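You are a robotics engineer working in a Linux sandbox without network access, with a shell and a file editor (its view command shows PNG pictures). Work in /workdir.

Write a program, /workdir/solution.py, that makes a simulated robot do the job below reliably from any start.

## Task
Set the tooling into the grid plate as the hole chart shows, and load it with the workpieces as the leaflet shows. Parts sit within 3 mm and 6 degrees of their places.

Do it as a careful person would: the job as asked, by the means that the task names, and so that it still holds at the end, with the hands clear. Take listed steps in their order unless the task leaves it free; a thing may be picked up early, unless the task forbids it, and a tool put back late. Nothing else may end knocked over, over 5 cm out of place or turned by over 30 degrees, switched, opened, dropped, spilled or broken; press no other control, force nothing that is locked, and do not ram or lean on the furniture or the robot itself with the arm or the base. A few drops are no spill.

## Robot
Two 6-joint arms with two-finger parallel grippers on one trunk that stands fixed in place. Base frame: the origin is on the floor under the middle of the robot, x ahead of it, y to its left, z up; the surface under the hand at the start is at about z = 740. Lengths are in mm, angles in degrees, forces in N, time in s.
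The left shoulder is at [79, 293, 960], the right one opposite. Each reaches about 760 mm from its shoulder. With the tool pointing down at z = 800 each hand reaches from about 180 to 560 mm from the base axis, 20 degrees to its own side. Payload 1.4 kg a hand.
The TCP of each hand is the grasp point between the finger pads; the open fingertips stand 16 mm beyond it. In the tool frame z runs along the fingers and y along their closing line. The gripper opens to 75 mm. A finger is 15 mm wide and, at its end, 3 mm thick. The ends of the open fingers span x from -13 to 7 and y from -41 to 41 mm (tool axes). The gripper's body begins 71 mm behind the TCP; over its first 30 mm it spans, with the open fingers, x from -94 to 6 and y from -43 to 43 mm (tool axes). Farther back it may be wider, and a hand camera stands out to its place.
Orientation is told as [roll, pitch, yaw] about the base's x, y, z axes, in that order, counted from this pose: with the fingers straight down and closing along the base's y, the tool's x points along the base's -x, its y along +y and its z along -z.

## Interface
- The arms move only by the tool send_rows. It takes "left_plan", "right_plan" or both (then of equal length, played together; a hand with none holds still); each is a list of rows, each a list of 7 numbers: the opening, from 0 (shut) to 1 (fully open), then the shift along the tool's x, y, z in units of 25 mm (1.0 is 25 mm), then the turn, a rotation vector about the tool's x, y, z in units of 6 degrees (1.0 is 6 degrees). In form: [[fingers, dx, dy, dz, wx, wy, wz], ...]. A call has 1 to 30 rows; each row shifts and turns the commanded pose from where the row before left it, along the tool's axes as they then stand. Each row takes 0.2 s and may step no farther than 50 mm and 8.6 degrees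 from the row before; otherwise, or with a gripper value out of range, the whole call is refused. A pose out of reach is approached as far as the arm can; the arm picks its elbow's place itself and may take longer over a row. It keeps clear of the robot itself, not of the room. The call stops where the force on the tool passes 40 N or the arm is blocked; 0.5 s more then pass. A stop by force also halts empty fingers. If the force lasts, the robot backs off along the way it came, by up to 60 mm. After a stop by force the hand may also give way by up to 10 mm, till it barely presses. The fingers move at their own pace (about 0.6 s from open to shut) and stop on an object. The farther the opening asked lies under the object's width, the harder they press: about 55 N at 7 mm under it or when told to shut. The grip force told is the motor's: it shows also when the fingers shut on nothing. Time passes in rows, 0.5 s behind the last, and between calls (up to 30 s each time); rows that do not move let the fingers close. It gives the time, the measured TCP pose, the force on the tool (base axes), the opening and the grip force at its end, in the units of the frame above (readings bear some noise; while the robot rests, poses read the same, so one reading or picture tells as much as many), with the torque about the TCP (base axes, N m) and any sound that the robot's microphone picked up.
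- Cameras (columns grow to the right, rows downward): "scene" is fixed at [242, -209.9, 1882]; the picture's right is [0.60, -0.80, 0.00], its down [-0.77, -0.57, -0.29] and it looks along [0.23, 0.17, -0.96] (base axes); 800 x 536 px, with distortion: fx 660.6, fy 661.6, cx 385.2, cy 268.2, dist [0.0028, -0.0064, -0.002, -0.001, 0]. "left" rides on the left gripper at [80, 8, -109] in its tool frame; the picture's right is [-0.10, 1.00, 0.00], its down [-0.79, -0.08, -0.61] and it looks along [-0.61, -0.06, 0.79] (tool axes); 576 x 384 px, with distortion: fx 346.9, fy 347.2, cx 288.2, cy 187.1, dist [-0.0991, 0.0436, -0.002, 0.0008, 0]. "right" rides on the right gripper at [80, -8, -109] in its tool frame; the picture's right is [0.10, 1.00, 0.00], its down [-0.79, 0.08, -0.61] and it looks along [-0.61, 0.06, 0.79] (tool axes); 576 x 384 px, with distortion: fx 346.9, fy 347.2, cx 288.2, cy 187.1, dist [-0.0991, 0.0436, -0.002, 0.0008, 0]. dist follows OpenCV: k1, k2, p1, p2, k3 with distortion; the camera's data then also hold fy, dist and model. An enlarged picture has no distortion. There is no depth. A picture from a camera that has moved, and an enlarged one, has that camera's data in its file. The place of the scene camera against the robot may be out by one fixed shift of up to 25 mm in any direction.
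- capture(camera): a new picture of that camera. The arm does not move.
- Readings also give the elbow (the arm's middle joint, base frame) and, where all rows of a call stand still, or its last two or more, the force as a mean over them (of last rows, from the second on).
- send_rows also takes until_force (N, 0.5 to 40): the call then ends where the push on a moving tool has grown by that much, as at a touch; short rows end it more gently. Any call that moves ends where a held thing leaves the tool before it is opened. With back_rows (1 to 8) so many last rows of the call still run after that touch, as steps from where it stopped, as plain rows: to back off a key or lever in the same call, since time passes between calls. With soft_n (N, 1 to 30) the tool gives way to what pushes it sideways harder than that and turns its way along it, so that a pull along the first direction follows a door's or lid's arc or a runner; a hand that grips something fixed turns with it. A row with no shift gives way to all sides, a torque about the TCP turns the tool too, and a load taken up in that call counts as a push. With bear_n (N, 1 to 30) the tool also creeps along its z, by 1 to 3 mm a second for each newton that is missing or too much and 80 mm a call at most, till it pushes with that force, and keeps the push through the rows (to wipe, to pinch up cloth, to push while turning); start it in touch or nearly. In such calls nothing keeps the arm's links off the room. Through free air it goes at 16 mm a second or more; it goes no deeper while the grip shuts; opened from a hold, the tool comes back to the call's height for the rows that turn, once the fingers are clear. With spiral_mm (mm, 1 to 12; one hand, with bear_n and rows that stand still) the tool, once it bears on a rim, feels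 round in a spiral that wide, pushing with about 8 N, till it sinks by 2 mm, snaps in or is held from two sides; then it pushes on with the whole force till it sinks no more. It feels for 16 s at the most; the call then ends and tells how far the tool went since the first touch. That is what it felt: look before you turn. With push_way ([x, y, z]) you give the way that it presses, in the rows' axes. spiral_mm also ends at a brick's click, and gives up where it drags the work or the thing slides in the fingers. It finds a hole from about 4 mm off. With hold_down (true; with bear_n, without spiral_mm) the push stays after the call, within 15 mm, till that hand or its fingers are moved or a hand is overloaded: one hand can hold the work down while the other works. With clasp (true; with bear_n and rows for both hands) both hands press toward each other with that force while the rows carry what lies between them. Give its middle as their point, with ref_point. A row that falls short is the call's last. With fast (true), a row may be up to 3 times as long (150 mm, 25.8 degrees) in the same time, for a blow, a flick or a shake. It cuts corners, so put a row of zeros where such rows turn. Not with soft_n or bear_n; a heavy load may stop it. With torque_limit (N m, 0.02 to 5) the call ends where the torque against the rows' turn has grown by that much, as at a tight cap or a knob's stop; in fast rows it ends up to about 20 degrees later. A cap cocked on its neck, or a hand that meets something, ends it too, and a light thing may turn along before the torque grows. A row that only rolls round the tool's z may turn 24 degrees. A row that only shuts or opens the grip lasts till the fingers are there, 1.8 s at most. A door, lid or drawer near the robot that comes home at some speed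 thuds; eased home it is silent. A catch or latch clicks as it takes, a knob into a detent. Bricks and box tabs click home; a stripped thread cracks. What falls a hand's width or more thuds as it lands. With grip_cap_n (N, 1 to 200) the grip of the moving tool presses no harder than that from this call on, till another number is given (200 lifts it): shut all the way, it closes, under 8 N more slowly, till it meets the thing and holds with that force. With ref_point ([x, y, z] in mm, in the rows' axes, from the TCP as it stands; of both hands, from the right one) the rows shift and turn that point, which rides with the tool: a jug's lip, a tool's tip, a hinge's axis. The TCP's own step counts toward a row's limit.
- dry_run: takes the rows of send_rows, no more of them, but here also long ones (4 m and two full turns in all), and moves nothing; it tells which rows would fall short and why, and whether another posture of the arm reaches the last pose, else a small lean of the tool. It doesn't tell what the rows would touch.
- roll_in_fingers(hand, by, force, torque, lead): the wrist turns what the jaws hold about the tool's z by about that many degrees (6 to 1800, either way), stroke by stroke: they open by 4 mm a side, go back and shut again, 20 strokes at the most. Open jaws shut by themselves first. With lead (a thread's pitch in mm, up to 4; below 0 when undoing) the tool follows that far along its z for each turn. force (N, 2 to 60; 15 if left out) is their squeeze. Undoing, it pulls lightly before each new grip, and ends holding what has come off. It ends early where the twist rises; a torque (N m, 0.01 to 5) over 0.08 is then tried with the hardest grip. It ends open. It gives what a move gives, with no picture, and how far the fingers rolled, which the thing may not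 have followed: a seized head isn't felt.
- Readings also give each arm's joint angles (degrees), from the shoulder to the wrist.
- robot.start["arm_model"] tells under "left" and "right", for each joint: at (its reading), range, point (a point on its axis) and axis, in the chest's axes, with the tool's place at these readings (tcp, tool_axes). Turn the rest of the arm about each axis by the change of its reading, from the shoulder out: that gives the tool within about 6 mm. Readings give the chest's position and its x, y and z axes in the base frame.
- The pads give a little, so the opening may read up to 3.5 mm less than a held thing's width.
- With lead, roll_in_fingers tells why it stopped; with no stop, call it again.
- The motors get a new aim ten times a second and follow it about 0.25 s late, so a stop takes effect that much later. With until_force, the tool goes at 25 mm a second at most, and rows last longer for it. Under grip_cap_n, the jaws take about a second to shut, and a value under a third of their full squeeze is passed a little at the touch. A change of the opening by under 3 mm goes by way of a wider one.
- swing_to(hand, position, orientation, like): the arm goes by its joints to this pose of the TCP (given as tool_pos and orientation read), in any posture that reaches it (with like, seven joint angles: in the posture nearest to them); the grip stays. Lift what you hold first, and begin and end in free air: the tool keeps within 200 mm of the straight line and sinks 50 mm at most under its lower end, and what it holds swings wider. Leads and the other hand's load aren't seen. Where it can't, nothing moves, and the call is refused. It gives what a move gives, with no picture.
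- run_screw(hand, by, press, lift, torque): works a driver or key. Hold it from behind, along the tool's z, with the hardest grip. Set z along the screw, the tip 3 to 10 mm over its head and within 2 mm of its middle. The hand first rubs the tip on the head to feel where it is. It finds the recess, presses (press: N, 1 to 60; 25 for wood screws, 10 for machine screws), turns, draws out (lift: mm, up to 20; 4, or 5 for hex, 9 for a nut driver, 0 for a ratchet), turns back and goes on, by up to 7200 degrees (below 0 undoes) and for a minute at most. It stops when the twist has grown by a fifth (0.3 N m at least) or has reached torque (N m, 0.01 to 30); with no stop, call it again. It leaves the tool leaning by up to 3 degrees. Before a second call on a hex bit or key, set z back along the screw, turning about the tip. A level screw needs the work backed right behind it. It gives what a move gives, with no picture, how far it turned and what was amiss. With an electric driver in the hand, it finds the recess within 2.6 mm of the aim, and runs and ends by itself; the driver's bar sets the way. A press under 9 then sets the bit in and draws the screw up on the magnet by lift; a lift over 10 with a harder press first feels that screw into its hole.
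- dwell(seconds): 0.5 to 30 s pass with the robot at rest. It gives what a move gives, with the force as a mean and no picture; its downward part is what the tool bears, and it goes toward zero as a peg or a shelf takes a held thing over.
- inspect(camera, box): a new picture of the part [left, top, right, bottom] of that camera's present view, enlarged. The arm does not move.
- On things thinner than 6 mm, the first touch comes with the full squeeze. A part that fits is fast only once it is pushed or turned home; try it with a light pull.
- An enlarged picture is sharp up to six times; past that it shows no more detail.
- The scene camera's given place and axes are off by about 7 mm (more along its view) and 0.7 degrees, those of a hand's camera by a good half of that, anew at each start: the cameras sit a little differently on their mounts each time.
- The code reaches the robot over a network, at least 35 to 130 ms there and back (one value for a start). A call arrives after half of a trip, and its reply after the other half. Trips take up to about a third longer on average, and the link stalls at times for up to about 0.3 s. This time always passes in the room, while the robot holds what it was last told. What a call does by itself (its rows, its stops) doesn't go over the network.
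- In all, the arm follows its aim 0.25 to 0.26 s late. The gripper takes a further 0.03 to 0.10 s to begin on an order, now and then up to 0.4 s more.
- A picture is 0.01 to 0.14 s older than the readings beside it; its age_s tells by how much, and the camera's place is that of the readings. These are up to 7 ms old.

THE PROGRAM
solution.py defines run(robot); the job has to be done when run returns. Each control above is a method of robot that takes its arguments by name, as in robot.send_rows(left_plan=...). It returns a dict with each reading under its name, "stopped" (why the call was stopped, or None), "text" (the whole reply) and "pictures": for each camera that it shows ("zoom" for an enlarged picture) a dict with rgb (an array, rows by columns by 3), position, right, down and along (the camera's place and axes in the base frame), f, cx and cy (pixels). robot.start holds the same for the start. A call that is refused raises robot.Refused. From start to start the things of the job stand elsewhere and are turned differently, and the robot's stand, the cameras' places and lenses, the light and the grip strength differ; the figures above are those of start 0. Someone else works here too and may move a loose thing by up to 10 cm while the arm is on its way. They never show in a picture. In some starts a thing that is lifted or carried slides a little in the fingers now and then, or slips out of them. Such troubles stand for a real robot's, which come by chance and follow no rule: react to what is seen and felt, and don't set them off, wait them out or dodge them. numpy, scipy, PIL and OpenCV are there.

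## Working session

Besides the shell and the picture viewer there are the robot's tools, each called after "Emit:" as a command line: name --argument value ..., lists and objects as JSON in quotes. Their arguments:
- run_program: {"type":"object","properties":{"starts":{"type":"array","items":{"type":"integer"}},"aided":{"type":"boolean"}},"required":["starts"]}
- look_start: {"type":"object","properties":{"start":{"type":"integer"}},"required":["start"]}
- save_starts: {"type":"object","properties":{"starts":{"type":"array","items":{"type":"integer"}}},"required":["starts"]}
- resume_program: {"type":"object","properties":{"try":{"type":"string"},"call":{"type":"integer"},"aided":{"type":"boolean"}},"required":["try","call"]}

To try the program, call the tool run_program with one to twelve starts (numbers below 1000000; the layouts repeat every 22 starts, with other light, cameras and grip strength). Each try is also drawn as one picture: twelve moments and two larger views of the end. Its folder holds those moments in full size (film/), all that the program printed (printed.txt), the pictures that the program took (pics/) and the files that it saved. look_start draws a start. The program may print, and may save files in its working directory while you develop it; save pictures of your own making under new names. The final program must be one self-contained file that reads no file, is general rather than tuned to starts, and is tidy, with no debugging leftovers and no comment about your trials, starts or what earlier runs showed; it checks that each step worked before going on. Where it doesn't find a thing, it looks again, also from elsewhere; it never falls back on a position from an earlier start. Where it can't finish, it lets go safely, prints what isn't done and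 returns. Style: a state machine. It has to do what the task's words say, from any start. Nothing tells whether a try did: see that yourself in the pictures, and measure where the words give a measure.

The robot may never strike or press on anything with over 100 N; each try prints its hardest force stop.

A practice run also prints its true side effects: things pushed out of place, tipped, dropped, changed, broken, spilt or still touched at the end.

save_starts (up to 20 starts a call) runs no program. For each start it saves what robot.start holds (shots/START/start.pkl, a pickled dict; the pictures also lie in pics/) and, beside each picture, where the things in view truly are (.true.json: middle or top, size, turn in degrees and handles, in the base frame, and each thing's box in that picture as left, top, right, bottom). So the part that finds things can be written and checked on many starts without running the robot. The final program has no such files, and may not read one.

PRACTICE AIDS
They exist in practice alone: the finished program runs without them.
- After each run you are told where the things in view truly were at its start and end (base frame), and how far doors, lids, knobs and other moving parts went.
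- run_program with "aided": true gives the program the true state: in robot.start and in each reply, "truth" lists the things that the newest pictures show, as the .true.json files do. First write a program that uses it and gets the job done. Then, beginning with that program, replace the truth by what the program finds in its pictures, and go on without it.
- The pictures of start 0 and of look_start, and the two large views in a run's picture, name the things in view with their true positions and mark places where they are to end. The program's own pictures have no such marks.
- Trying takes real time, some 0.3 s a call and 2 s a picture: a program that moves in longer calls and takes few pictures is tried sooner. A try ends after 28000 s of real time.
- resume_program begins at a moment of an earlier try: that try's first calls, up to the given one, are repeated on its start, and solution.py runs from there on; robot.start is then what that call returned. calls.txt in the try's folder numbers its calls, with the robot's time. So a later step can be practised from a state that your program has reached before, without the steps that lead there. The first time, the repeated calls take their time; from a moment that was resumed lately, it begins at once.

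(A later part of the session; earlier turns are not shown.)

```bash
cd /workdir; cat src/a_core.py src/b_shapes.py
```

```text
"""Set the tooling into the grid plate and load it with the workpieces.

All geometry is kept in the plate's frame: the origin is on the table under the
middle of the plate, x runs along the rising row numbers, y toward column A and
z up.  Lengths are in mm and angles in degrees.  The plate's holes calibrate the
arms and cameras; parts are found by fitting their outlines to several pictures.
"""
import collections
import copy
import enum
import itertools

import cv2
import numpy as np
from scipy.spatial import ConvexHull, cKDTree
from scipy.spatial.transform import Rotation

cv2.setNumThreads(1)

# ---------------------------------------------------------------- rigid motions

EX, EY, EZ = np.eye(3)


def unit(v):
    v = np.asarray(v, float)
    return v / np.maximum(np.linalg.norm(v, axis=-1, keepdims=True), 1e-12)


def norm(v):
    return np.linalg.norm(v, axis=-1)


def axis_turn(axis, degrees):
    angle = np.radians(degrees)
    i, j = (axis + 1) % 3, (axis + 2) % 3
    R = np.zeros(np.shape(angle) + (3, 3))
    R[..., axis, axis] = 1
    R[..., i, i] = R[..., j, j] = np.cos(angle)
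    R[..., j, i] = np.sin(angle)
    R[..., i, j] = -R[..., j, i]
    return R


def rx(degrees):
    return axis_turn(0, degrees)


def ry(degrees):
    return axis_turn(1, degrees)


def rz(degrees):
    return axis_turn(2, degrees)


def turn(vector):
    """Rotation matrix of a rotation vector."""
    return Rotation.from_rotvec(np.array(vector, float), degrees=True).as_matrix()


def turn_vector(R):
    return Rotation.from_matrix(R).as_rotvec(degrees=True)


def angle_between(a, b):
    return np.degrees(np.arccos(np.clip(np.sum(unit(a) * unit(b), -1), -1, 1)))


def turn_onto(a, b):
    """The shortest rotation that takes direction a to direction b."""
    return turn(unit(np.cross(a, b) + 1e-9 * EX) * angle_between(a, b))


def heading(v):
    return np.degrees(np.arctan2(v[..., 1], v[..., 0]))


def pose(R=np.eye(3), p=(0, 0, 0)):
    p = np.asarray(p, float)
    T = np.zeros(np.broadcast_shapes(R.shape[:-2], p.shape[:-1]) + (4, 4))
    T[..., :3, :3], T[..., :3, 3], T[..., 3, 3] = R, p, 1
    return T


def inverse(T):
    R = np.swapaxes(T[..., :3, :3], -1, -2)
    return pose(R, -(R @ T[..., :3, 3:])[..., 0])


def apply(T, points):
    points = np.asarray(points, float)
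    if points.ndim == 1:
        return T[..., :3, :3] @ points + T[..., :3, 3]
    return points @ np.swapaxes(T[..., :3, :3], -1, -2) + T[..., None, :3, 3]


def shifted(T, step):
    return pose(T[..., :3, :3], T[..., :3, 3] + step)


def nudged(T, twist):
    """T shifted by twist[:3] and turned about its own origin by twist[3:]."""
    return pose(turn(twist[3:]) @ T[:3, :3], T[:3, 3] + twist[:3])


def difference(A, B):
    """The twist that takes pose B to pose A."""
    R = A[..., :3, :3] @ np.swapaxes(B[..., :3, :3], -1, -2)
    return np.concatenate([A[..., :3, 3] - B[..., :3, 3], turn_vector(R)], -1)


def grid(*values):
    """All combinations of the given values, one flat array for each argument."""
    return [a.ravel().astype(float) for a in np.meshgrid(*values, indexing="ij")]


# ------------------------------------------------------------------- kinematics
# An arm's frame lies on its first axis at shoulder height.  Its six angles are
# zero with the upper arm upright, the forearm ahead and the fingers down.

DOWN = np.diag([-1.0, 1.0, -1.0])
SHOULDER, UPPER_ARM = np.array([20.0, 0, 0]), np.array([0, 0, 264.0])
FOREARM, WRIST = np.array([245.0, 0, 60.05]), np.array([0, 0, -74.05])
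HAND = np.array([-44.0, 0, -166.27])
LOWEST = np.array([-140, -80, -64, -174, -84, -114.0])
HIGHEST = np.array([140, 112, 80, -5, 84, 114.0])
STIFFNESS = np.radians([80, 75, 80, 12, 10, 10])


def chain(q):
    """Tool pose, and a point on each joint's axis with that axis, for angles q."""
    R1 = rz(q[..., 0])
    R2 = R1 @ ry(q[..., 1])
    R3 = R2 @ ry(q[..., 2])
    R4 = R3 @ ry(q[..., 3])
    R5 = R4 @ rx(q[..., 4])
    R6 = R5 @ rz(q[..., 5])
    shoulder = R1 @ SHOULDER
    elbow = shoulder + R2 @ UPPER_ARM
    wrist = elbow + R3 @ FOREARM
    hand = wrist + R4 @ WRIST
    points = np.stack([0 * hand, shoulder, elbow, wrist, hand, hand], -2)
    axes = np.stack([R1[..., 2], R1[..., 1], R1[..., 1], R1[..., 1], R4[..., 0], R5[..., 2]], -2)
    return pose(R6 @ DOWN, hand + R6 @ HAND), points, axes


def forward(q):
    return chain(q)[0]


def jacobian(q, at=None):
    """Twist of the tool (or of the point at, riding on it) per degree of each joint."""
    T, points, axes = chain(q)
    at = T[:3, 3] if at is None else at
    return np.vstack([np.radians(np.cross(axes, at - points)).T, axes.T])


def backward(T):
    """Joint angles for tool poses; a pose that is too far gives a straight elbow."""
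    R = T[..., :3, :3] @ DOWN
    hand = T[..., :3, 3] - R @ HAND
    q1 = heading(hand)
    R = rz(-q1) @ R
    pitch = np.degrees(np.arctan2(R[..., 0, 2], R[..., 2, 2]))
    q5 = np.degrees(np.arcsin(np.clip(-R[..., 1, 2], -1, 1)))
    q6 = np.degrees(np.arctan2(R[..., 1, 0], R[..., 1, 1]))
    wrist = (rz(-q1) @ hand[..., None])[..., 0] - ry(pitch) @ WRIST - SHOULDER
    a, b = norm(UPPER_ARM), norm(FOREARM)
    bend = np.arccos(np.clip((norm(wrist) ** 2 - a * a - b * b) / (2 * a * b), -1, 1))
    q2 = np.degrees(np.arctan2(wrist[..., 0], wrist[..., 2])
                    - np.arctan2(b * np.sin(bend), a + b * np.cos(bend)))
    q3 = np.degrees(bend - np.arctan2(FOREARM[0], FOREARM[2]))
    return np.stack([q1, q2, q3, pitch - q2 - q3, q5, q6], -1)


def joint_room(q):
    """Degrees left to the nearest joint limit."""
    return np.minimum(q - LOWEST, HIGHEST - q).min(-1)


def weight_torque(q):
    """Rough torque (N m) of the arm's own weight about each joint."""
    T, p, axes = chain(q)
    masses = [(1.5, (p[..., 1, :] + p[..., 2, :]) / 2), (1.0, (p[..., 2, :] + p[..., 3, :]) / 2),
              (0.5, (p[..., 3, :] + p[..., 4, :]) / 2), (0.4, apply(T, [-44, 0, -131])),
              (0.7, apply(T, [-44, 0, -90]))]
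    torque = np.zeros(q.shape)
    for last, (mass, at) in enumerate(masses, 2):
        lever = at[..., None, :] - p
        moment = lever[..., 0] * axes[..., 1] - lever[..., 1] * axes[..., 0]
        torque[..., :last] += 9.81e-3 * mass * moment[..., :last]
    return torque


def strain(q, force, point=(0, 0, 0)):
    """How far beyond q the soft joints are commanded to push with a force (N) at a point of the tool."""
    T, points, axes = chain(q)
    levers = np.cross(axes, apply(T, point)[..., None, :] - points) / 1000
    return (levers @ force[..., None])[..., 0] / STIFFNESS


class Calibration:
    """Where a hand and its camera truly are, given the angles that the motors read."""

    PLAY = np.array([0.15, 0.03, 0.0, 0.0, 0.09, 0.05])
    SAG = np.array([0, 0.04, 0.03, 0.3, 0.6, 0])
    WOBBLE = np.array([0.04, 0.025, 0.025, 0.03, 0.04, 0.03])
    # Expected size of each error: base pose, joint zeros, sag, camera mount.
    SPREAD = np.array([30, 30, 15, 1, 1.5, 3, 1, 2, 2, 3, 3, 3,
                       1e-3, 0.03, 0.03, 0.1, 0.2, 1e-3, 3, 3, 4, 0.3, 0.3, 0.3])

    def __init__(self, base, mount):
        self.given_base, self.given_mount = base, mount
        self.samples = []
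        self.use(np.zeros(len(self.SPREAD)))

    def use(self, errors):
        self.errors = errors
        self.base = nudged(self.given_base, errors[:6])
        self.zeros, self.sag = errors[6:12], self.SAG + errors[12:18]
        self.mount = nudged(self.given_mount, errors[18:])

    def bent(self, q):
        return self.zeros + self.sag * weight_torque(q)

    def tool(self, q):
        return self.base @ forward(q + self.bent(q))

    def angles(self, T):
        q = backward(inverse(self.base) @ T)
        return q - self.bent(q - self.zeros)

    def camera_spread(self, q, wobble):
        """Covariance of the camera's pose where each joint may be off by wobble."""
        J = jacobian(q, (forward(q) @ self.mount)[:3, 3]) * wobble
        J = np.kron(np.eye(2), self.base[:3, :3]) @ J
        return J @ J.T + np.diag([0.1] * 3 + [0.015] * 3) ** 2

    def learn(self, q, camera, covariance):
        """Add a camera pose measured on the plate and fit the errors anew."""
        spread = covariance + self.camera_spread(q, self.WOBBLE)
        self.samples.append((q, camera, np.linalg.inv(np.linalg.cholesky(spread))))
        angles, cameras, whiten = map(np.array, zip(*self.samples))

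        def misfit(errors):
            self.use(errors)
            return (whiten @ difference(self.tool(angles) @ self.mount, cameras)[..., None])[..., 0]

        errors = self.errors
        for round_ in range(3):
            r = misfit(errors)
            trust = 1 / np.sqrt(1 + min(round_, 1) * (norm(r)[:, None] / 6) ** 2)
            J = np.stack([((misfit(errors + 1e-3 * step) - r) * trust).ravel() * 1e3
                          for step in np.diag(self.SPREAD)], 1)
            pull = J.T @ (r * trust).ravel() + errors / self.SPREAD
            errors = errors - self.SPREAD * np.linalg.solve(J.T @ J + np.eye(len(errors)), pull)
        return norm(misfit(errors))
from a_core import *  # dev
# ----------------------------------------------------------------------- shapes


def circle(radius, z, at=(0, 0), count=24):
    return rz(np.arange(count) * 360 / count) @ [radius, 0, z] + [*at, 0]


def turned(*profile, at=(0, 0)):
    """Corners of a round piece whose profile is given as (radius, z) pairs."""
    count = 28 if max(radius for radius, _ in profile) > 5 else 16
    return np.vstack([circle(radius / np.cos(np.pi / count), z, at, count) for radius, z in profile])


def slab(length, width, bottom, top, rounding=0.0, at=(0, 0)):
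    """Corners of a block whose upright edges may be rounded."""
    signs = np.array(list(itertools.product((-1, 1), repeat=2)))
    middles = signs * (np.array([length, width]) / 2 - rounding) + at
    return np.vstack([circle(rounding, z, middle, 12) for middle in middles for z in (bottom, top)])


class Shape:
    """A rigid thing made of convex pieces, with points along its edges and on its skin.

    Pieces are (colour, corners) pairs; rims are the (radius, z, place) of holes.  The
    origin moves to the middle of the bounding box.
    """

    def __init__(self, pieces, rims=(), spacing=2.0):
        corners = np.vstack([points for _, points in pieces])
        self.half = np.ptp(corners, axis=0) / 2
        self.middle = corners.min(0) + self.half
        self.corners, self.radius = corners - self.middle, norm(corners - self.middle).max()
        self.colour = pieces[0][0]
        self.pieces = [np.unique((points - self.middle).round(9), axis=0) for _, points in pieces]
        hulls = [ConvexHull(points) for points in self.pieces]
        solids = [hull.equations[np.unique(hull.equations.round(3), axis=0, return_index=True)[1]]
                  for hull in hulls]
        self.planes = np.vstack(solids).astype(np.float32)
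        self.firsts = np.cumsum([0] + [len(solid) for solid in solids[:-1]])
        edges, skin = [], []
        for index, hull in enumerate(hulls):
            coloured = pieces[index][0] == self.colour
            for rows, kept in ((self.edges_of(hull, spacing), edges), (self.skin_of(hull, spacing), skin)):
                outside = (np.delete(self.distances(rows[:, :3]), index, 1) > 0.01).all(1)
                kept.append(np.column_stack([rows[outside], np.full(outside.sum(), coloured)]))
        for radius, z, at in rims:
            spokes = circle(1, 0, count=max(16, int(6 * radius / spacing)))
            face = np.sign(z - self.middle[2]) * EZ + 0 * spokes
            edges.append(np.column_stack([spokes * radius + [*at, z] - self.middle, np.cross(face, spokes),
                                          face, face, np.zeros(len(spokes))]))
        self.edges, self.skin = np.vstack(edges), np.vstack(skin)
        bend = angle_between(self.edges[:, 6:9], self.edges[:, 9:12])
        self.sharp = (bend > 35) | (bend < 0.1)

    @staticmethod
    def edges_of(hull, spacing):
        """Rows of point, direction and the normals of the two faces that meet there."""
        rows = []
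        for face, neighbours in enumerate(hull.neighbors):
            for corner, other in enumerate(neighbours):
                normals = hull.equations[[face, other], :3]
                if other > face and normals[0] @ normals[1] < 0.9999:
                    a, b = hull.points[np.delete(hull.simplices[face], corner)]
                    count = max(1, round(norm(b - a) / spacing))
                    rows += [[*a + (b - a) * (k + 0.5) / count, *unit(b - a), *normals.ravel()]
                             for k in range(count)]
        return np.array(rows)

    @staticmethod
    def skin_of(hull, spacing):
        """Rows of point and normal, strewn evenly over the faces."""
        triangles = hull.points[hull.simplices]
        area = np.cumsum(norm(np.cross(triangles[:, 1] - triangles[:, 0], triangles[:, 2] - triangles[:, 0])))
        faces = np.searchsorted(area, np.arange(0.1, area[-1], 6 * spacing ** 2))
        shares = np.random.default_rng(0).dirichlet(np.ones(3), len(faces))
        return np.column_stack([(shares[:, None] @ triangles[faces])[:, 0], hull.equations[faces, :3]])

    def heights(self, points):
        return points.astype(np.float32) @ self.planes[:, :3].T + self.planes[:, 3]

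    def distances(self, points):
        """Distance of each point from each piece; negative inside."""
        return np.maximum.reduceat(self.heights(points), self.firsts, -1)

    def crossings(self, points, eye):
        """For rays from the eye through points: whether the shape is before, and whether behind, them."""
        at_point = self.heights(points) + 0.08
        slope = self.heights(eye) + 0.08 - at_point
        share = -at_point / np.where(abs(slope) < 1e-6, 1e-6, slope)
        enter = np.maximum.reduceat(np.where(slope < 0, share, -9), self.firsts, -1)
        leave = np.minimum.reduceat(np.where(slope < 0, 1, share), self.firsts, -1)
        return ((enter < leave) & (leave > 0)).any(-1), (enter < leave).any(-1)

    def outline(self, eye, most=150, wanted=True):
        """Edge points seen from eye, their outward directions across the line of sight,
        and which of them part the shape's own colour from the background."""
        sight = eye - self.edges[:, :3]
        first, second = (np.einsum("ij,ij->i", self.edges[:, k:k + 3], sight) > 0 for k in (6, 9))
        chosen = np.flatnonzero(wanted & ((first != second) | (self.sharp & first)))
        chosen = chosen[np.linspace(0, len(chosen) - 1, min(most, len(chosen))).astype(int)]
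        edges = self.edges[chosen]
        outward = unit(np.cross(edges[:, 3:6], sight[chosen]))
        outward *= np.where(np.sum(outward * (edges[:, 6:9] + edges[:, 9:12]), 1) < 0, -1, 1)[:, None]
        hidden, backed = self.crossings(edges[:, :3], eye)
        return edges[~hidden, :3], outward[~hidden], (~backed & (edges[:, 12] > 0))[~hidden]


PIN, PITCH, PLATE_TOP = 10.0, 25.0, 22.0
HOLES = np.array([[(row - 3) * PITCH, (4 - column) * PITCH, PLATE_TOP]
                  for row in range(7) for column in range(9)])


def pin(x=0.0, y=0.0):
    return "steel", turned((2.8, 0), (4, 1.5), (4, PIN), at=(x, y))


def vee_half(side):
    return "black", np.array([[side * x, y, z] for y in (-10, 10)
                              for x, z in ((0, PIN), (33, PIN), (33, 36), (14, 36), (0, 22))], float)


VEE = Shape([vee_half(-1), vee_half(1), pin(-25), pin(25)], spacing=3)
STUD = Shape([("steel", turned((6.5, PIN), (6.5, 25.5), (6, 26))), pin(),
              ("steel", turned((2, 26), (2, 30), (0.8, 33)))], spacing=1.5)
MANDREL = Shape([("steel", turned((15, PIN), (15, 21.4), (14.4, 22))), pin(),
                 ("steel", turned((10, 22), (10, 32.1), (8.2, 34)))])
NEST = Shape([("black", slab(38, 110, PIN, 24, 3)), pin(y=-37.5), pin(y=37.5)],
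             [(12.5, 24, (0, y)) for y in (-35, 0, 35)], spacing=4)
SHAFT = Shape([("steel", turned((12, -25), (12, 25))), ("steel", turned((8, -60), (8, 60)))], spacing=3)
NAMEPLATE = Shape([("red", slab(40, 90, 0, 3, 3))],
                  [(2.8, z, (x, y)) for x in (-12.5, 12.5) for y in (-37.5, 37.5) for z in (0, 3)], spacing=3)
RINGS = {colour: Shape([(colour, turned((18, 0), (18, 14)))], [(10.4, z, (0, 0)) for z in (0, 14)])
         for colour in ("brass", "black")}
KNOBS = {colour: Shape([(colour, turned((11.8, 0), (11.8, 7.5))),
                        (colour, turned((12, 8.8), (12, 17.9), (10.2, 20)))])
         for colour in ("green", "blue", "orange")}
PLATE = Shape([("plate", slab(195, 245, 4, PLATE_TOP, 5))], [(4.3, PLATE_TOP, at) for at in HOLES[:, :2]], spacing=20)
TOOL_TRAY = Shape([("white", slab(200, 230, 0, 17, 6))], spacing=10)
WORK_TRAY = Shape([("white", slab(200, 230, 0, 12, 6))]
                  + [("black", slab(34, 5, 12, 20, at=(0, y))) for y in (-68, -18)], spacing=10)
CARD = Shape([("white", slab(4, 428, 0, 305) @ ry(25).T)], spacing=12)
PLATFORM = Shape([("black", slab(280, 860, 85, 160))], spacing=60)


def finger_section(z, back, inner, outer):
    return [[x, y, z] for x in (back, 6.8) for y in (inner, outer)]


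def finger(side):
    sections = np.array([finger_section(16, -5, 0, 2.8), finger_section(-11, -29.5, 0.3, 7.5),
                         finger_section(-30, -48, 1, 15), finger_section(-54, -94, 1.5, 25)], float)
    return Shape([("black", sections[k:k + 2].reshape(-1, 3) * [1, side, 1]) for k in range(3)], spacing=3)


FINGERS = {side: finger(side) for side in (-1, 1)}


def fingers_at(tool, opening):
    return [(shape, tool @ pose(p=shape.middle + side * opening / 2 * EY)) for side, shape in FINGERS.items()]
```

```bash
cd /workdir && cat src/c_view.py src/d_fit.py src/e_arm.py
```

```text
from b_shapes import *  # dev
# --------------------------------------------------------------------- pictures


def reported_pose(picture):
    axes = np.array([picture["right"], picture["down"], picture["along"]]).T
    return pose(Rotation.from_matrix(axes).as_matrix(), picture["position"])


class View:
    """A picture without distortion, and the pose of the camera that took it."""

    def __init__(self, picture, camera, T):
        self.rgb = np.ascontiguousarray(picture["rgb"], np.uint8)
        self.f, self.middle = picture["f"], np.array([picture["cx"], picture["cy"]])
        self.size = np.array(self.rgb.shape[1::-1])
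        self.camera, self.T = camera, T
        self.doubt, self.own_hand, self.levels = 1.0, [], [self.rgb]

    @property
    def eye(self):
        return self.T[:3, 3]

    def depth(self, points):
        return (points - self.eye) @ self.T[:3, 2]

    def project(self, points):
        local = (points - self.eye) @ self.T[:3, :3]
        return self.middle + self.f * local[..., :2] / np.maximum(local[..., 2:], 1.0)

    def contains(self, pixels, border=2):
        return ((pixels >= border) & (pixels <= self.size - 1 - border)).all(-1)

    def rays(self, pixels):
        flat = (pixels - self.middle) / self.f
        return flat @ self.T[:3, :2].T + self.T[:3, 2]

    def at_height(self, pixels, z):
        rays = self.rays(pixels)
        return self.eye + rays * (z - self.eye[2]) / np.minimum(rays[..., 2:], -1e-3)

    def sample(self, pixels, blur=1.0):
        """Colours at a two-dimensional array of pixels, smoothed over about blur pixels."""
        level = int(np.clip(np.log2(blur) + 0.3, 0, 4))
        while len(self.levels) <= level:
            self.levels.append(cv2.pyrDown(self.levels[-1]))
        return cv2.remap(self.levels[level], (pixels / 2 ** level).astype(np.float32), None,
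                         cv2.INTER_LINEAR, borderMode=cv2.BORDER_REPLICATE).astype(np.float32)


def dark_spots(view):
    """Middles (pixels) of the dark round spots that have the size of the plate's holes."""
    grey = cv2.GaussianBlur(view.rgb.astype(np.float32).mean(2), (0, 0), 0.7)
    light = grey / (1 + cv2.morphologyEx(grey, cv2.MORPH_CLOSE, np.ones((41, 41), np.uint8)))
    count, labels, boxes, _ = cv2.connectedComponentsWithStats((light < 0.66).astype(np.uint8))
    spots = []
    for label, (x, y, w, h, area) in enumerate(boxes):
        if area < 6 or max(w, h) > 45 or not view.contains(np.array([[x, y], [x + w, y + h]])).all():
            continue
        window = np.s_[y - 2:y + h + 2, x - 2:x + w + 2]
        near = cv2.dilate((labels[window] == label).astype(np.uint8), np.ones((3, 3), np.uint8))
        m = cv2.moments(np.clip((0.82 - light[window]) / 0.25, 0, 1) * near)
        spread = np.array([[m["mu20"], m["mu11"]], [m["mu11"], m["mu02"]]]) / m["m00"]
        middle = np.array([m["m10"], m["m01"]]) / m["m00"] + [x - 2, y - 2]
        flat = view.at_height(middle + [[0, 0], [1, 0], [0, 1]], PLATE_TOP)[:, :2]
        scale = (flat[1:] - flat[0]).T
        across = 4 * np.sqrt(np.abs(np.linalg.eigvalsh(scale @ spread @ scale.T)))
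        filled = m["m00"] / (4 * np.pi * np.sqrt(abs(np.linalg.det(spread))) + 1e-9)
        if filled > 0.88 and across[0] > 5.5 and across[1] < 13:
            spots.append(middle)
    return np.array(spots).reshape(-1, 2)


def largest_lattice(points):
    """The largest square lattice of the plate's pitch among points: {cell: index}."""
    tree, best = cKDTree(points), {}
    around = np.array(list(itertools.product((-1, 0, 1), repeat=2)))
    for seed, point in enumerate(points):
        step = points[tree.query(point, 2)[1][-1] % len(points)] - point
        if seed in best.values() or not 0.75 < norm(step) / PITCH < 1.2:
            continue
        axes = rz((heading(step) + 45) % 90 - 45)[:2, :2] * PITCH
        gaps, nearest = tree.query(point + around @ axes.T)
        cells = {tuple(c): i for c, gap, i in zip(around, gaps, nearest) if gap < 8}
        for _ in range(9):
            if len(cells) < 7:
                break
            H = cv2.findHomography(np.array(list(cells), float), points[list(cells.values())])[0]
            if H is None:
                break
            wider = np.unique((np.array(list(cells))[:, None] + around).reshape(-1, 2), axis=0)
            gaps, nearest = tree.query(cv2.perspectiveTransform(wider[None].astype(float), H)[0])
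            cells = {tuple(c): i for c, gap, i in zip(wider, gaps, nearest) if gap < 1.6}
        best = max(best, cells, key=len)
    return best


def pixel_motion(view, points, about):
    """How points move in the picture per unit of their twist about a given point."""
    local = (points - view.eye) @ view.T[:3, :3]
    shift = view.T[:3, :2].T - local[:, :2, None] / local[:, 2, None, None] * view.T[:3, 2]
    shift = shift * view.f / local[:, 2, None, None]
    return np.concatenate([shift, np.radians(np.cross((points - about)[:, None], shift))], -1)


def locate_by_lattice(view, trusted):
    """Camera pose and its covariance from the plate's holes, or None.

    Which hole is which follows from the lattice's extent or, if the view's pose is
    trusted, from that pose.
    """
    spots = dark_spots(view)
    flat = view.at_height(spots, PLATE_TOP)[:, :2]
    cells = largest_lattice(flat) if len(spots) >= 20 else {}
    if len(cells) < 20:
        return None
    index, used = np.array(list(cells)), list(cells.values())
    if (np.ptp(index, axis=0) == [6, 8]).all():
        index = index - index.min(0) - [3, 4]
    else:
        offset = (flat[used] / PITCH - index).mean(0)
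        index = index + np.round(offset)
        if not trusted or abs(offset - np.round(offset)).max() > 0.3 or (abs(index) > [3, 4]).any():
            return None
    holes = np.column_stack([index * PITCH, np.full(len(index), PLATE_TOP)])
    M = cv2.estimateAffinePartial2D(flat[used], index * PITCH, method=cv2.LMEDS)[0]
    view.T = pose(rz(heading(M[:, 0])), [*M[:, 2], 0]) @ view.T
    upward = view.T[2, :3]
    for round_ in range(10):
        miss = spots[used] - view.project(holes)
        trust = 1 / (1 + (round_ > 4) * (norm(miss) / 0.3) ** 2)
        J = -(pixel_motion(view, holes, view.eye) * trust[:, None, None]).reshape(-1, 6)
        view.T = nudged(view.T, np.linalg.lstsq(J, (miss * trust[:, None]).ravel(), rcond=None)[0])
    if np.median(norm(miss)) > 0.5 or angle_between(upward, view.T[2, :3]) > 15:
        return None
    return view.T, np.linalg.inv(J.T @ J) * 0.15 ** 2


def plate_colour(view):
    between = np.column_stack(grid(np.arange(-1.5, 2) * PITCH, np.arange(-2.5, 3) * PITCH, PLATE_TOP))
    return np.median(view.sample(view.project(between)[None], 2)[0], 0)
from c_view import *  # dev
# -------------------------------------------------------------- outline fitting

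SURE = 0.58


def hidden_by(bodies, points, eye):
    """Which points are hidden from the eye by any of the (shape, pose) bodies."""
    hidden = np.zeros(len(points), bool)
    sight = unit(points - eye)
    for shape, T in bodies:
        offset = T[:3, 3] - eye
        near = ~hidden & (offset @ offset - (sight @ offset) ** 2 < shape.radius ** 2)
        if near.any():
            hidden[near] = shape.crossings((points[near] - T[:3, 3]) @ T[:3, :3], -offset @ T[:3, :3])[0]
    return hidden


class Edges:
    """The picture's edges on short lines across a shape's expected outline."""

    TAPS = np.arange(-11, 12)

    def __init__(self, view, shift, shape, T, reach, others):
        inside = view.contains(view.project(apply(T, shape.edges[:, :3])), 3)
        points, outward, bounding = shape.outline(apply(inverse(T), view.eye), wanted=inside)
        points, outward = apply(T, points), outward @ T[:3, :3].T
        seen = ~hidden_by(others + view.own_hand, points, view.eye)
        self.view, self.count = view, seen.sum()
        if self.count < 8:
            return
        points, outward, bounding = points[seen], outward[seen], bounding[seen]
        self.grain = view.depth(T[:3, 3]) / view.f
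        self.step = max(reach / 9, 0.7 * self.grain)
        pixels, motion = view.project(points) + shift / self.grain, pixel_motion(view, points, T[:3, 3])
        along = unit((motion[..., :3] @ np.cross(outward, points - view.eye)[..., None])[..., 0])
        self.across = np.column_stack([-along[:, 1], along[:, 0]])
        self.motion = (self.across[:, None] @ motion)[:, 0] * self.grain
        self.pixels = pixels  # dev
        stride = self.step / self.grain
        lines = pixels[:, None] + self.across[:, None] * self.TAPS[:, None] * stride
        colours = [view.sample(lines + along[:, None] * side * stride, stride) for side in (-1, 0, 1)]
        mean = sum(colours) / 3
        rise = norm(mean[:, 2:] - mean[:, :-2])
        before, peak, after = rise[:, :-2], rise[:, 1:-1], rise[:, 2:]
        strength = np.maximum(peak - 1.2 * norm(colours[2] - colours[0])[:, 2:-2], 0)
        self.weight = ((peak >= before) & (peak > after)) * strength ** 2 / (strength ** 2 + 7.0 ** 2)
        self.weight *= 0.4 + 0.6 * peak / (peak.max(1, keepdims=True) + 1e-3)
        between = np.clip((after - before) / np.maximum(4 * peak - 2 * (before + after), 1e-3), -0.5, 0.5)
        self.offset = (self.TAPS[2:-2] + between) * self.step

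    def pull(self, expected, width):
        """For each line: how far its likely edge is from expected (mm), and how sure that is."""
        miss = self.offset - expected[:, None]
        odds = self.weight * np.exp(-0.5 * (miss / (width * self.step)) ** 2)
        total = odds.sum(1)
        return (odds * miss).sum(1) / (total + 1e-9), total / (total + 0.15)


class Fit:
    """A shape's pose, refined until its outline lies on the edges of the views.

    The pose is drawn toward the guess as the covariance spread of its twist allows.
    """

    def __init__(self, shape, guess, spread, views, others=(), reaches=(5, 2.5, 1.2)):
        self.shape, self.T, self.spread, self.support = shape, guess, spread, 0.0
        self.shifts = {view: np.zeros(2) for view in views}
        for reach in reaches:
            edges = [Edges(view, self.shifts[view], shape, self.T, reach, list(others)) for view in views]
            self.edges = [e for e in edges if e.count >= 8]
            if not self.edges:
                self.support = 0.0
                return
            self.refine(guess, np.linalg.inv(spread))

    def refine(self, guess, stiffness):
        size = 6 + 2 * len(self.edges)
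        prior = np.diag(np.repeat([0.0] * 3 + [e.view.doubt ** -2 for e in self.edges], 2))
        prior[:6, :6] = stiffness
        wanted = np.concatenate([difference(guess, self.T)] + [-self.shifts[e.view] for e in self.edges])
        x = np.zeros(size)
        slopes = [np.zeros((e.count, size)) for e in self.edges]
        for k, (J, e) in enumerate(zip(slopes, self.edges)):
            J[:, :6], J[:, 6 + 2 * k:8 + 2 * k] = e.motion, e.across
        for width in (5, 4, 3, 2.2, 1.6, 1.2, 1.2):
            H, g, sure = prior.copy(), prior @ (wanted - x), []
            for J, e in zip(slopes, self.edges):
                miss, e.sure = e.pull(J @ x, width)
                weight = e.sure / (width * e.step * 1.2) ** 2
                H += (J.T * weight) @ J
                g += (J.T * weight) @ miss
                sure.append(e.sure)
            x += np.linalg.solve(H, g)
        self.T, self.spread = nudged(self.T, x[:6]), np.linalg.inv(H)[:6, :6]
        self.support = np.concatenate(sure).sum() / max(sum(map(len, sure)), 40)
        for e, shift in zip(self.edges, x[6:].reshape(-1, 2)):
            self.shifts[e.view] += shift


def spread_of(*sizes):
    return np.diag(np.square(np.array(sizes, float)))


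def knurl_lead(view, T):
    """How much more ribbed a knob's side looks at its upper end than at its lower end."""
    eye = apply(inverse(T), view.eye)
    around, z = np.meshgrid(heading(eye) + np.arange(-45, 45.1, 1.5), np.outer([1, -1], np.arange(3, 6.6, 0.5)))
    side = np.stack([12 * np.cos(np.radians(around)), 12 * np.sin(np.radians(around)), z], -1)
    light = np.log(view.sample(view.project(apply(T, side))).max(-1) + 10).reshape(2, -1, len(around[0])).mean(1)
    upper, lower = np.median(abs(light[:, 3:-3] - (light[:, 6:] + light[:, :-6]) / 2), 1)
    return (upper - lower) * (1 - unit(eye)[2] ** 2)
from c_view import *  # dev
# ------------------------------------------------------------------------- arms

FULL_OPENING, TABLE_HEIGHT = 75.0, 740.0


class Stopped(Exception):
    """A move ended before its last row."""


class Arm:
    """One arm: its readings, its commanded pose and its moves through joint space."""

    FRICTION = np.array([0.3, 1.1, -0.8, 0.7, 0.65, 0.6])

    def __init__(self, rig, side):
        self.rig, self.side = rig, side
        self.sign = 1 if side == "left" else -1
        start = rig.robot.start
        self.origin = np.array(start["chest position"]) + [*start["arm_model"][side]["point"][0][:2], 0]
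        self.q, self.slack, self.grip, self.load = None, np.zeros(6), FULL_OPENING, 0.0
        self.read(start)
        self.aim = self.reading
        mount = inverse(shifted(self.reading, self.origin)) @ reported_pose(start["pictures"][side])
        self.model = Calibration(pose(p=self.origin - TABLE_HEIGHT * EZ), mount)
        self.parked = np.array([80.0 * self.sign, 0, 20, -20, 0, 0])

    def read(self, reply):
        """Take over the readings; joint angles and tool pose refine each other."""
        def value(name):
            return np.array(reply[f"{self.side}_{name}"], float)

        R = Rotation.from_euler("xyz", value("orientation"), degrees=True).as_matrix()
        q = np.delete(value("joint angles"), 2) - [0, 0, 90, 90, 90, 0]
        self.update(pose(R @ DOWN, value("tool_pos")), q * [-self.sign, 1, 1, 1, self.sign, self.sign], 1.0)
        self.opening, self.force = float(value("opening")), value("ft_force")

    def update(self, tool, q, trust):
        self.reading = shifted(tool, -self.origin)
        weight = np.repeat([0.4, 1, trust], [3, 3, 6])
        miss = np.concatenate([difference(self.reading, forward(q)), np.zeros(6)])
        q = q + np.linalg.lstsq(np.vstack([jacobian(q), np.eye(6)]) * weight[:, None], miss * weight,
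                                rcond=None)[0]
        if self.q is not None:
            self.slack = np.clip(self.slack + self.q - q, -Calibration.PLAY, Calibration.PLAY)
        self.q = q

    @property
    def tool(self):
        return self.model.tool(self.q + self.slack)

    @property
    def drag(self):
        """How far each joint trails its command while it turns."""
        return np.array([0.15, 0.27 + 0.048 * weight_torque(self.q)[1], 0.52, 0.78, 0.55, 0.5])

    @property
    def commanded(self):
        q = backward(self.aim)
        return q - strain(q, self.load * EZ)

    def play(self, postures, **options):
        """Command one posture after the other, a row each, with an allowance for the load (N)."""
        rows, postures = [], np.array(postures)
        for T in forward(postures + strain(postures, self.load * EZ)):
            step = inverse(self.aim) @ T
            shift, twist = step[:3, 3].round(1), turn_vector(step[:3, :3]).round(2)
            self.aim = self.aim @ pose(turn(twist), shift)
            rows.append([float(x) for x in (self.grip / FULL_OPENING, *shift / 25, *twist / 6)])
        for first in range(0, len(rows), 30):
            reply = self.rig.call("send_rows", **{f"{self.side}_plan": rows[first:first + 30]}, **options)
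            if reply["stopped"] or "out of reach" in reply["text"]:
                self.aim = self.reading
                raise Stopped(reply["stopped"] or "out of reach")

    def steps(self, waypoints, speed=40.0):
        """Postures for rows that pass through the waypoints at speed mm a row."""
        postures = [self.commanded]
        for q in waypoints:
            line = np.linspace(postures[-1], q, 13)
            T = forward(line)
            move = difference(T[1:], T[:-1]) * 12
            count = max(norm(move[:, :3]).max() / speed, norm(move[:, 3:]).max() / min(8, speed / 2), 1)
            postures += list(np.linspace(postures[-1], q, int(np.ceil(count)) + 1)[1:])
        return postures[1:]

    def move(self, *waypoints, speed=40.0):
        self.play(self.steps(waypoints, speed) + [waypoints[-1]])

    def anchor(self):
        """Set the commanded pose absolutely, which ends the drift of relative rows."""
        angles = Rotation.from_matrix(self.aim[:3, :3] @ DOWN).as_euler("xyz", degrees=True).round(1)
        position = (self.aim[:3, 3] + self.origin).round(1)
        try:
            self.rig.call("swing_to", hand=self.side, position=position.tolist(), orientation=angles.tolist())
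        except self.rig.robot.Refused:
            return
        self.aim = pose(Rotation.from_euler("xyz", angles, degrees=True).as_matrix() @ DOWN,
                        position - self.origin)

    def set_grip(self, opening, **options):
        self.grip = float(np.clip(opening, 0, FULL_OPENING))
        self.play([self.commanded], **options)


class Rig:
    """The robot's two arms and three cameras."""

    def __init__(self, robot):
        self.robot = robot
        self.arms = {side: Arm(self, side) for side in ("left", "right")}
        self.scene_camera = shifted(reported_pose(robot.start["pictures"]["scene"]), -TABLE_HEIGHT * EZ)

    def call(self, control, **arguments):
        reply = getattr(self.robot, control)(**arguments)
        for arm in self.arms.values():
            arm.read(reply)
        return reply

    def other(self, arm):
        return self.arms["right" if arm.side == "left" else "left"]

    def move_frame(self, T):
        self.scene_camera = T @ self.scene_camera
        for arm in self.arms.values():
            arm.model = Calibration(T @ arm.model.base, arm.model.mount)

    def camera_pose(self, camera):
        arm = self.arms.get(camera)
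        return arm.tool @ arm.model.mount if arm else self.scene_camera

    def look(self, camera, points=None, margin=0.0):
        """A picture of the whole view, or one enlarged to the points with a margin (mm)."""
        whole = View(self.robot.start["pictures"][camera], camera, self.camera_pose(camera))
        middle, half = whole.size / 2, whole.size / 2
        if points is not None:
            points = np.reshape(points, (-1, 3))
            pad = (margin * whole.f / np.maximum(whole.depth(points), 30))[:, None]
            low, high = (whole.project(points) - pad).min(0), (whole.project(points) + pad).max(0)
            half = half * np.clip(((high - low) / whole.size).max(), 1 / 6, 1)
            flat = ((low + high) / 2 - whole.middle) / whole.f
            bulge = self.robot.start["pictures"][camera]["dist"][0] * min(flat @ flat, 0.7)
            middle = np.clip(whole.middle + flat * whole.f * (1 + bulge), half, whole.size - half)
        return self.inspect(camera, np.ravel([middle - half, middle + half] / whole.size))

    def inspect(self, camera, shares):
        """An enlarged picture of a box that is given in shares of the whole view."""
        size = self.robot.start["pictures"][camera]["rgb"].shape[1::-1]
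        box = np.round(np.multiply(shares, 2 * size)).astype(int).tolist()
        picture = self.robot.inspect(camera=camera, box=box)["pictures"]["zoom"]
        arm = self.arms.get(camera)
        if arm:
            arm.update(reported_pose(picture) @ inverse(arm.model.given_mount), arm.q, 0.1)
        view = View(picture, camera, self.camera_pose(camera))
        view.own_hand = fingers_at(arm.tool, arm.opening + 0.6) if arm else []
        REC.note(view=view.T, tag=REC.tag, tool=arm and arm.tool, op=arm and arm.opening)  # dev
        return view


def looking_at(arm, target, azimuth, elevation, distance, lift=12.0, roll=0.0):
    """Tool poses whose camera sees target, lift degrees off its axis, away from the fingers."""
    R = rz(azimuth) @ ry(elevation)
    axes = R @ rx(roll) @ ry(-np.asarray(lift)) @ np.array([[0, 0, 1], [1, 0, 0], [0, 1, 0.0]])
    return pose(axes, target - R[..., 0] * np.asarray(distance)[..., None]) @ inverse(arm.model.mount)
```

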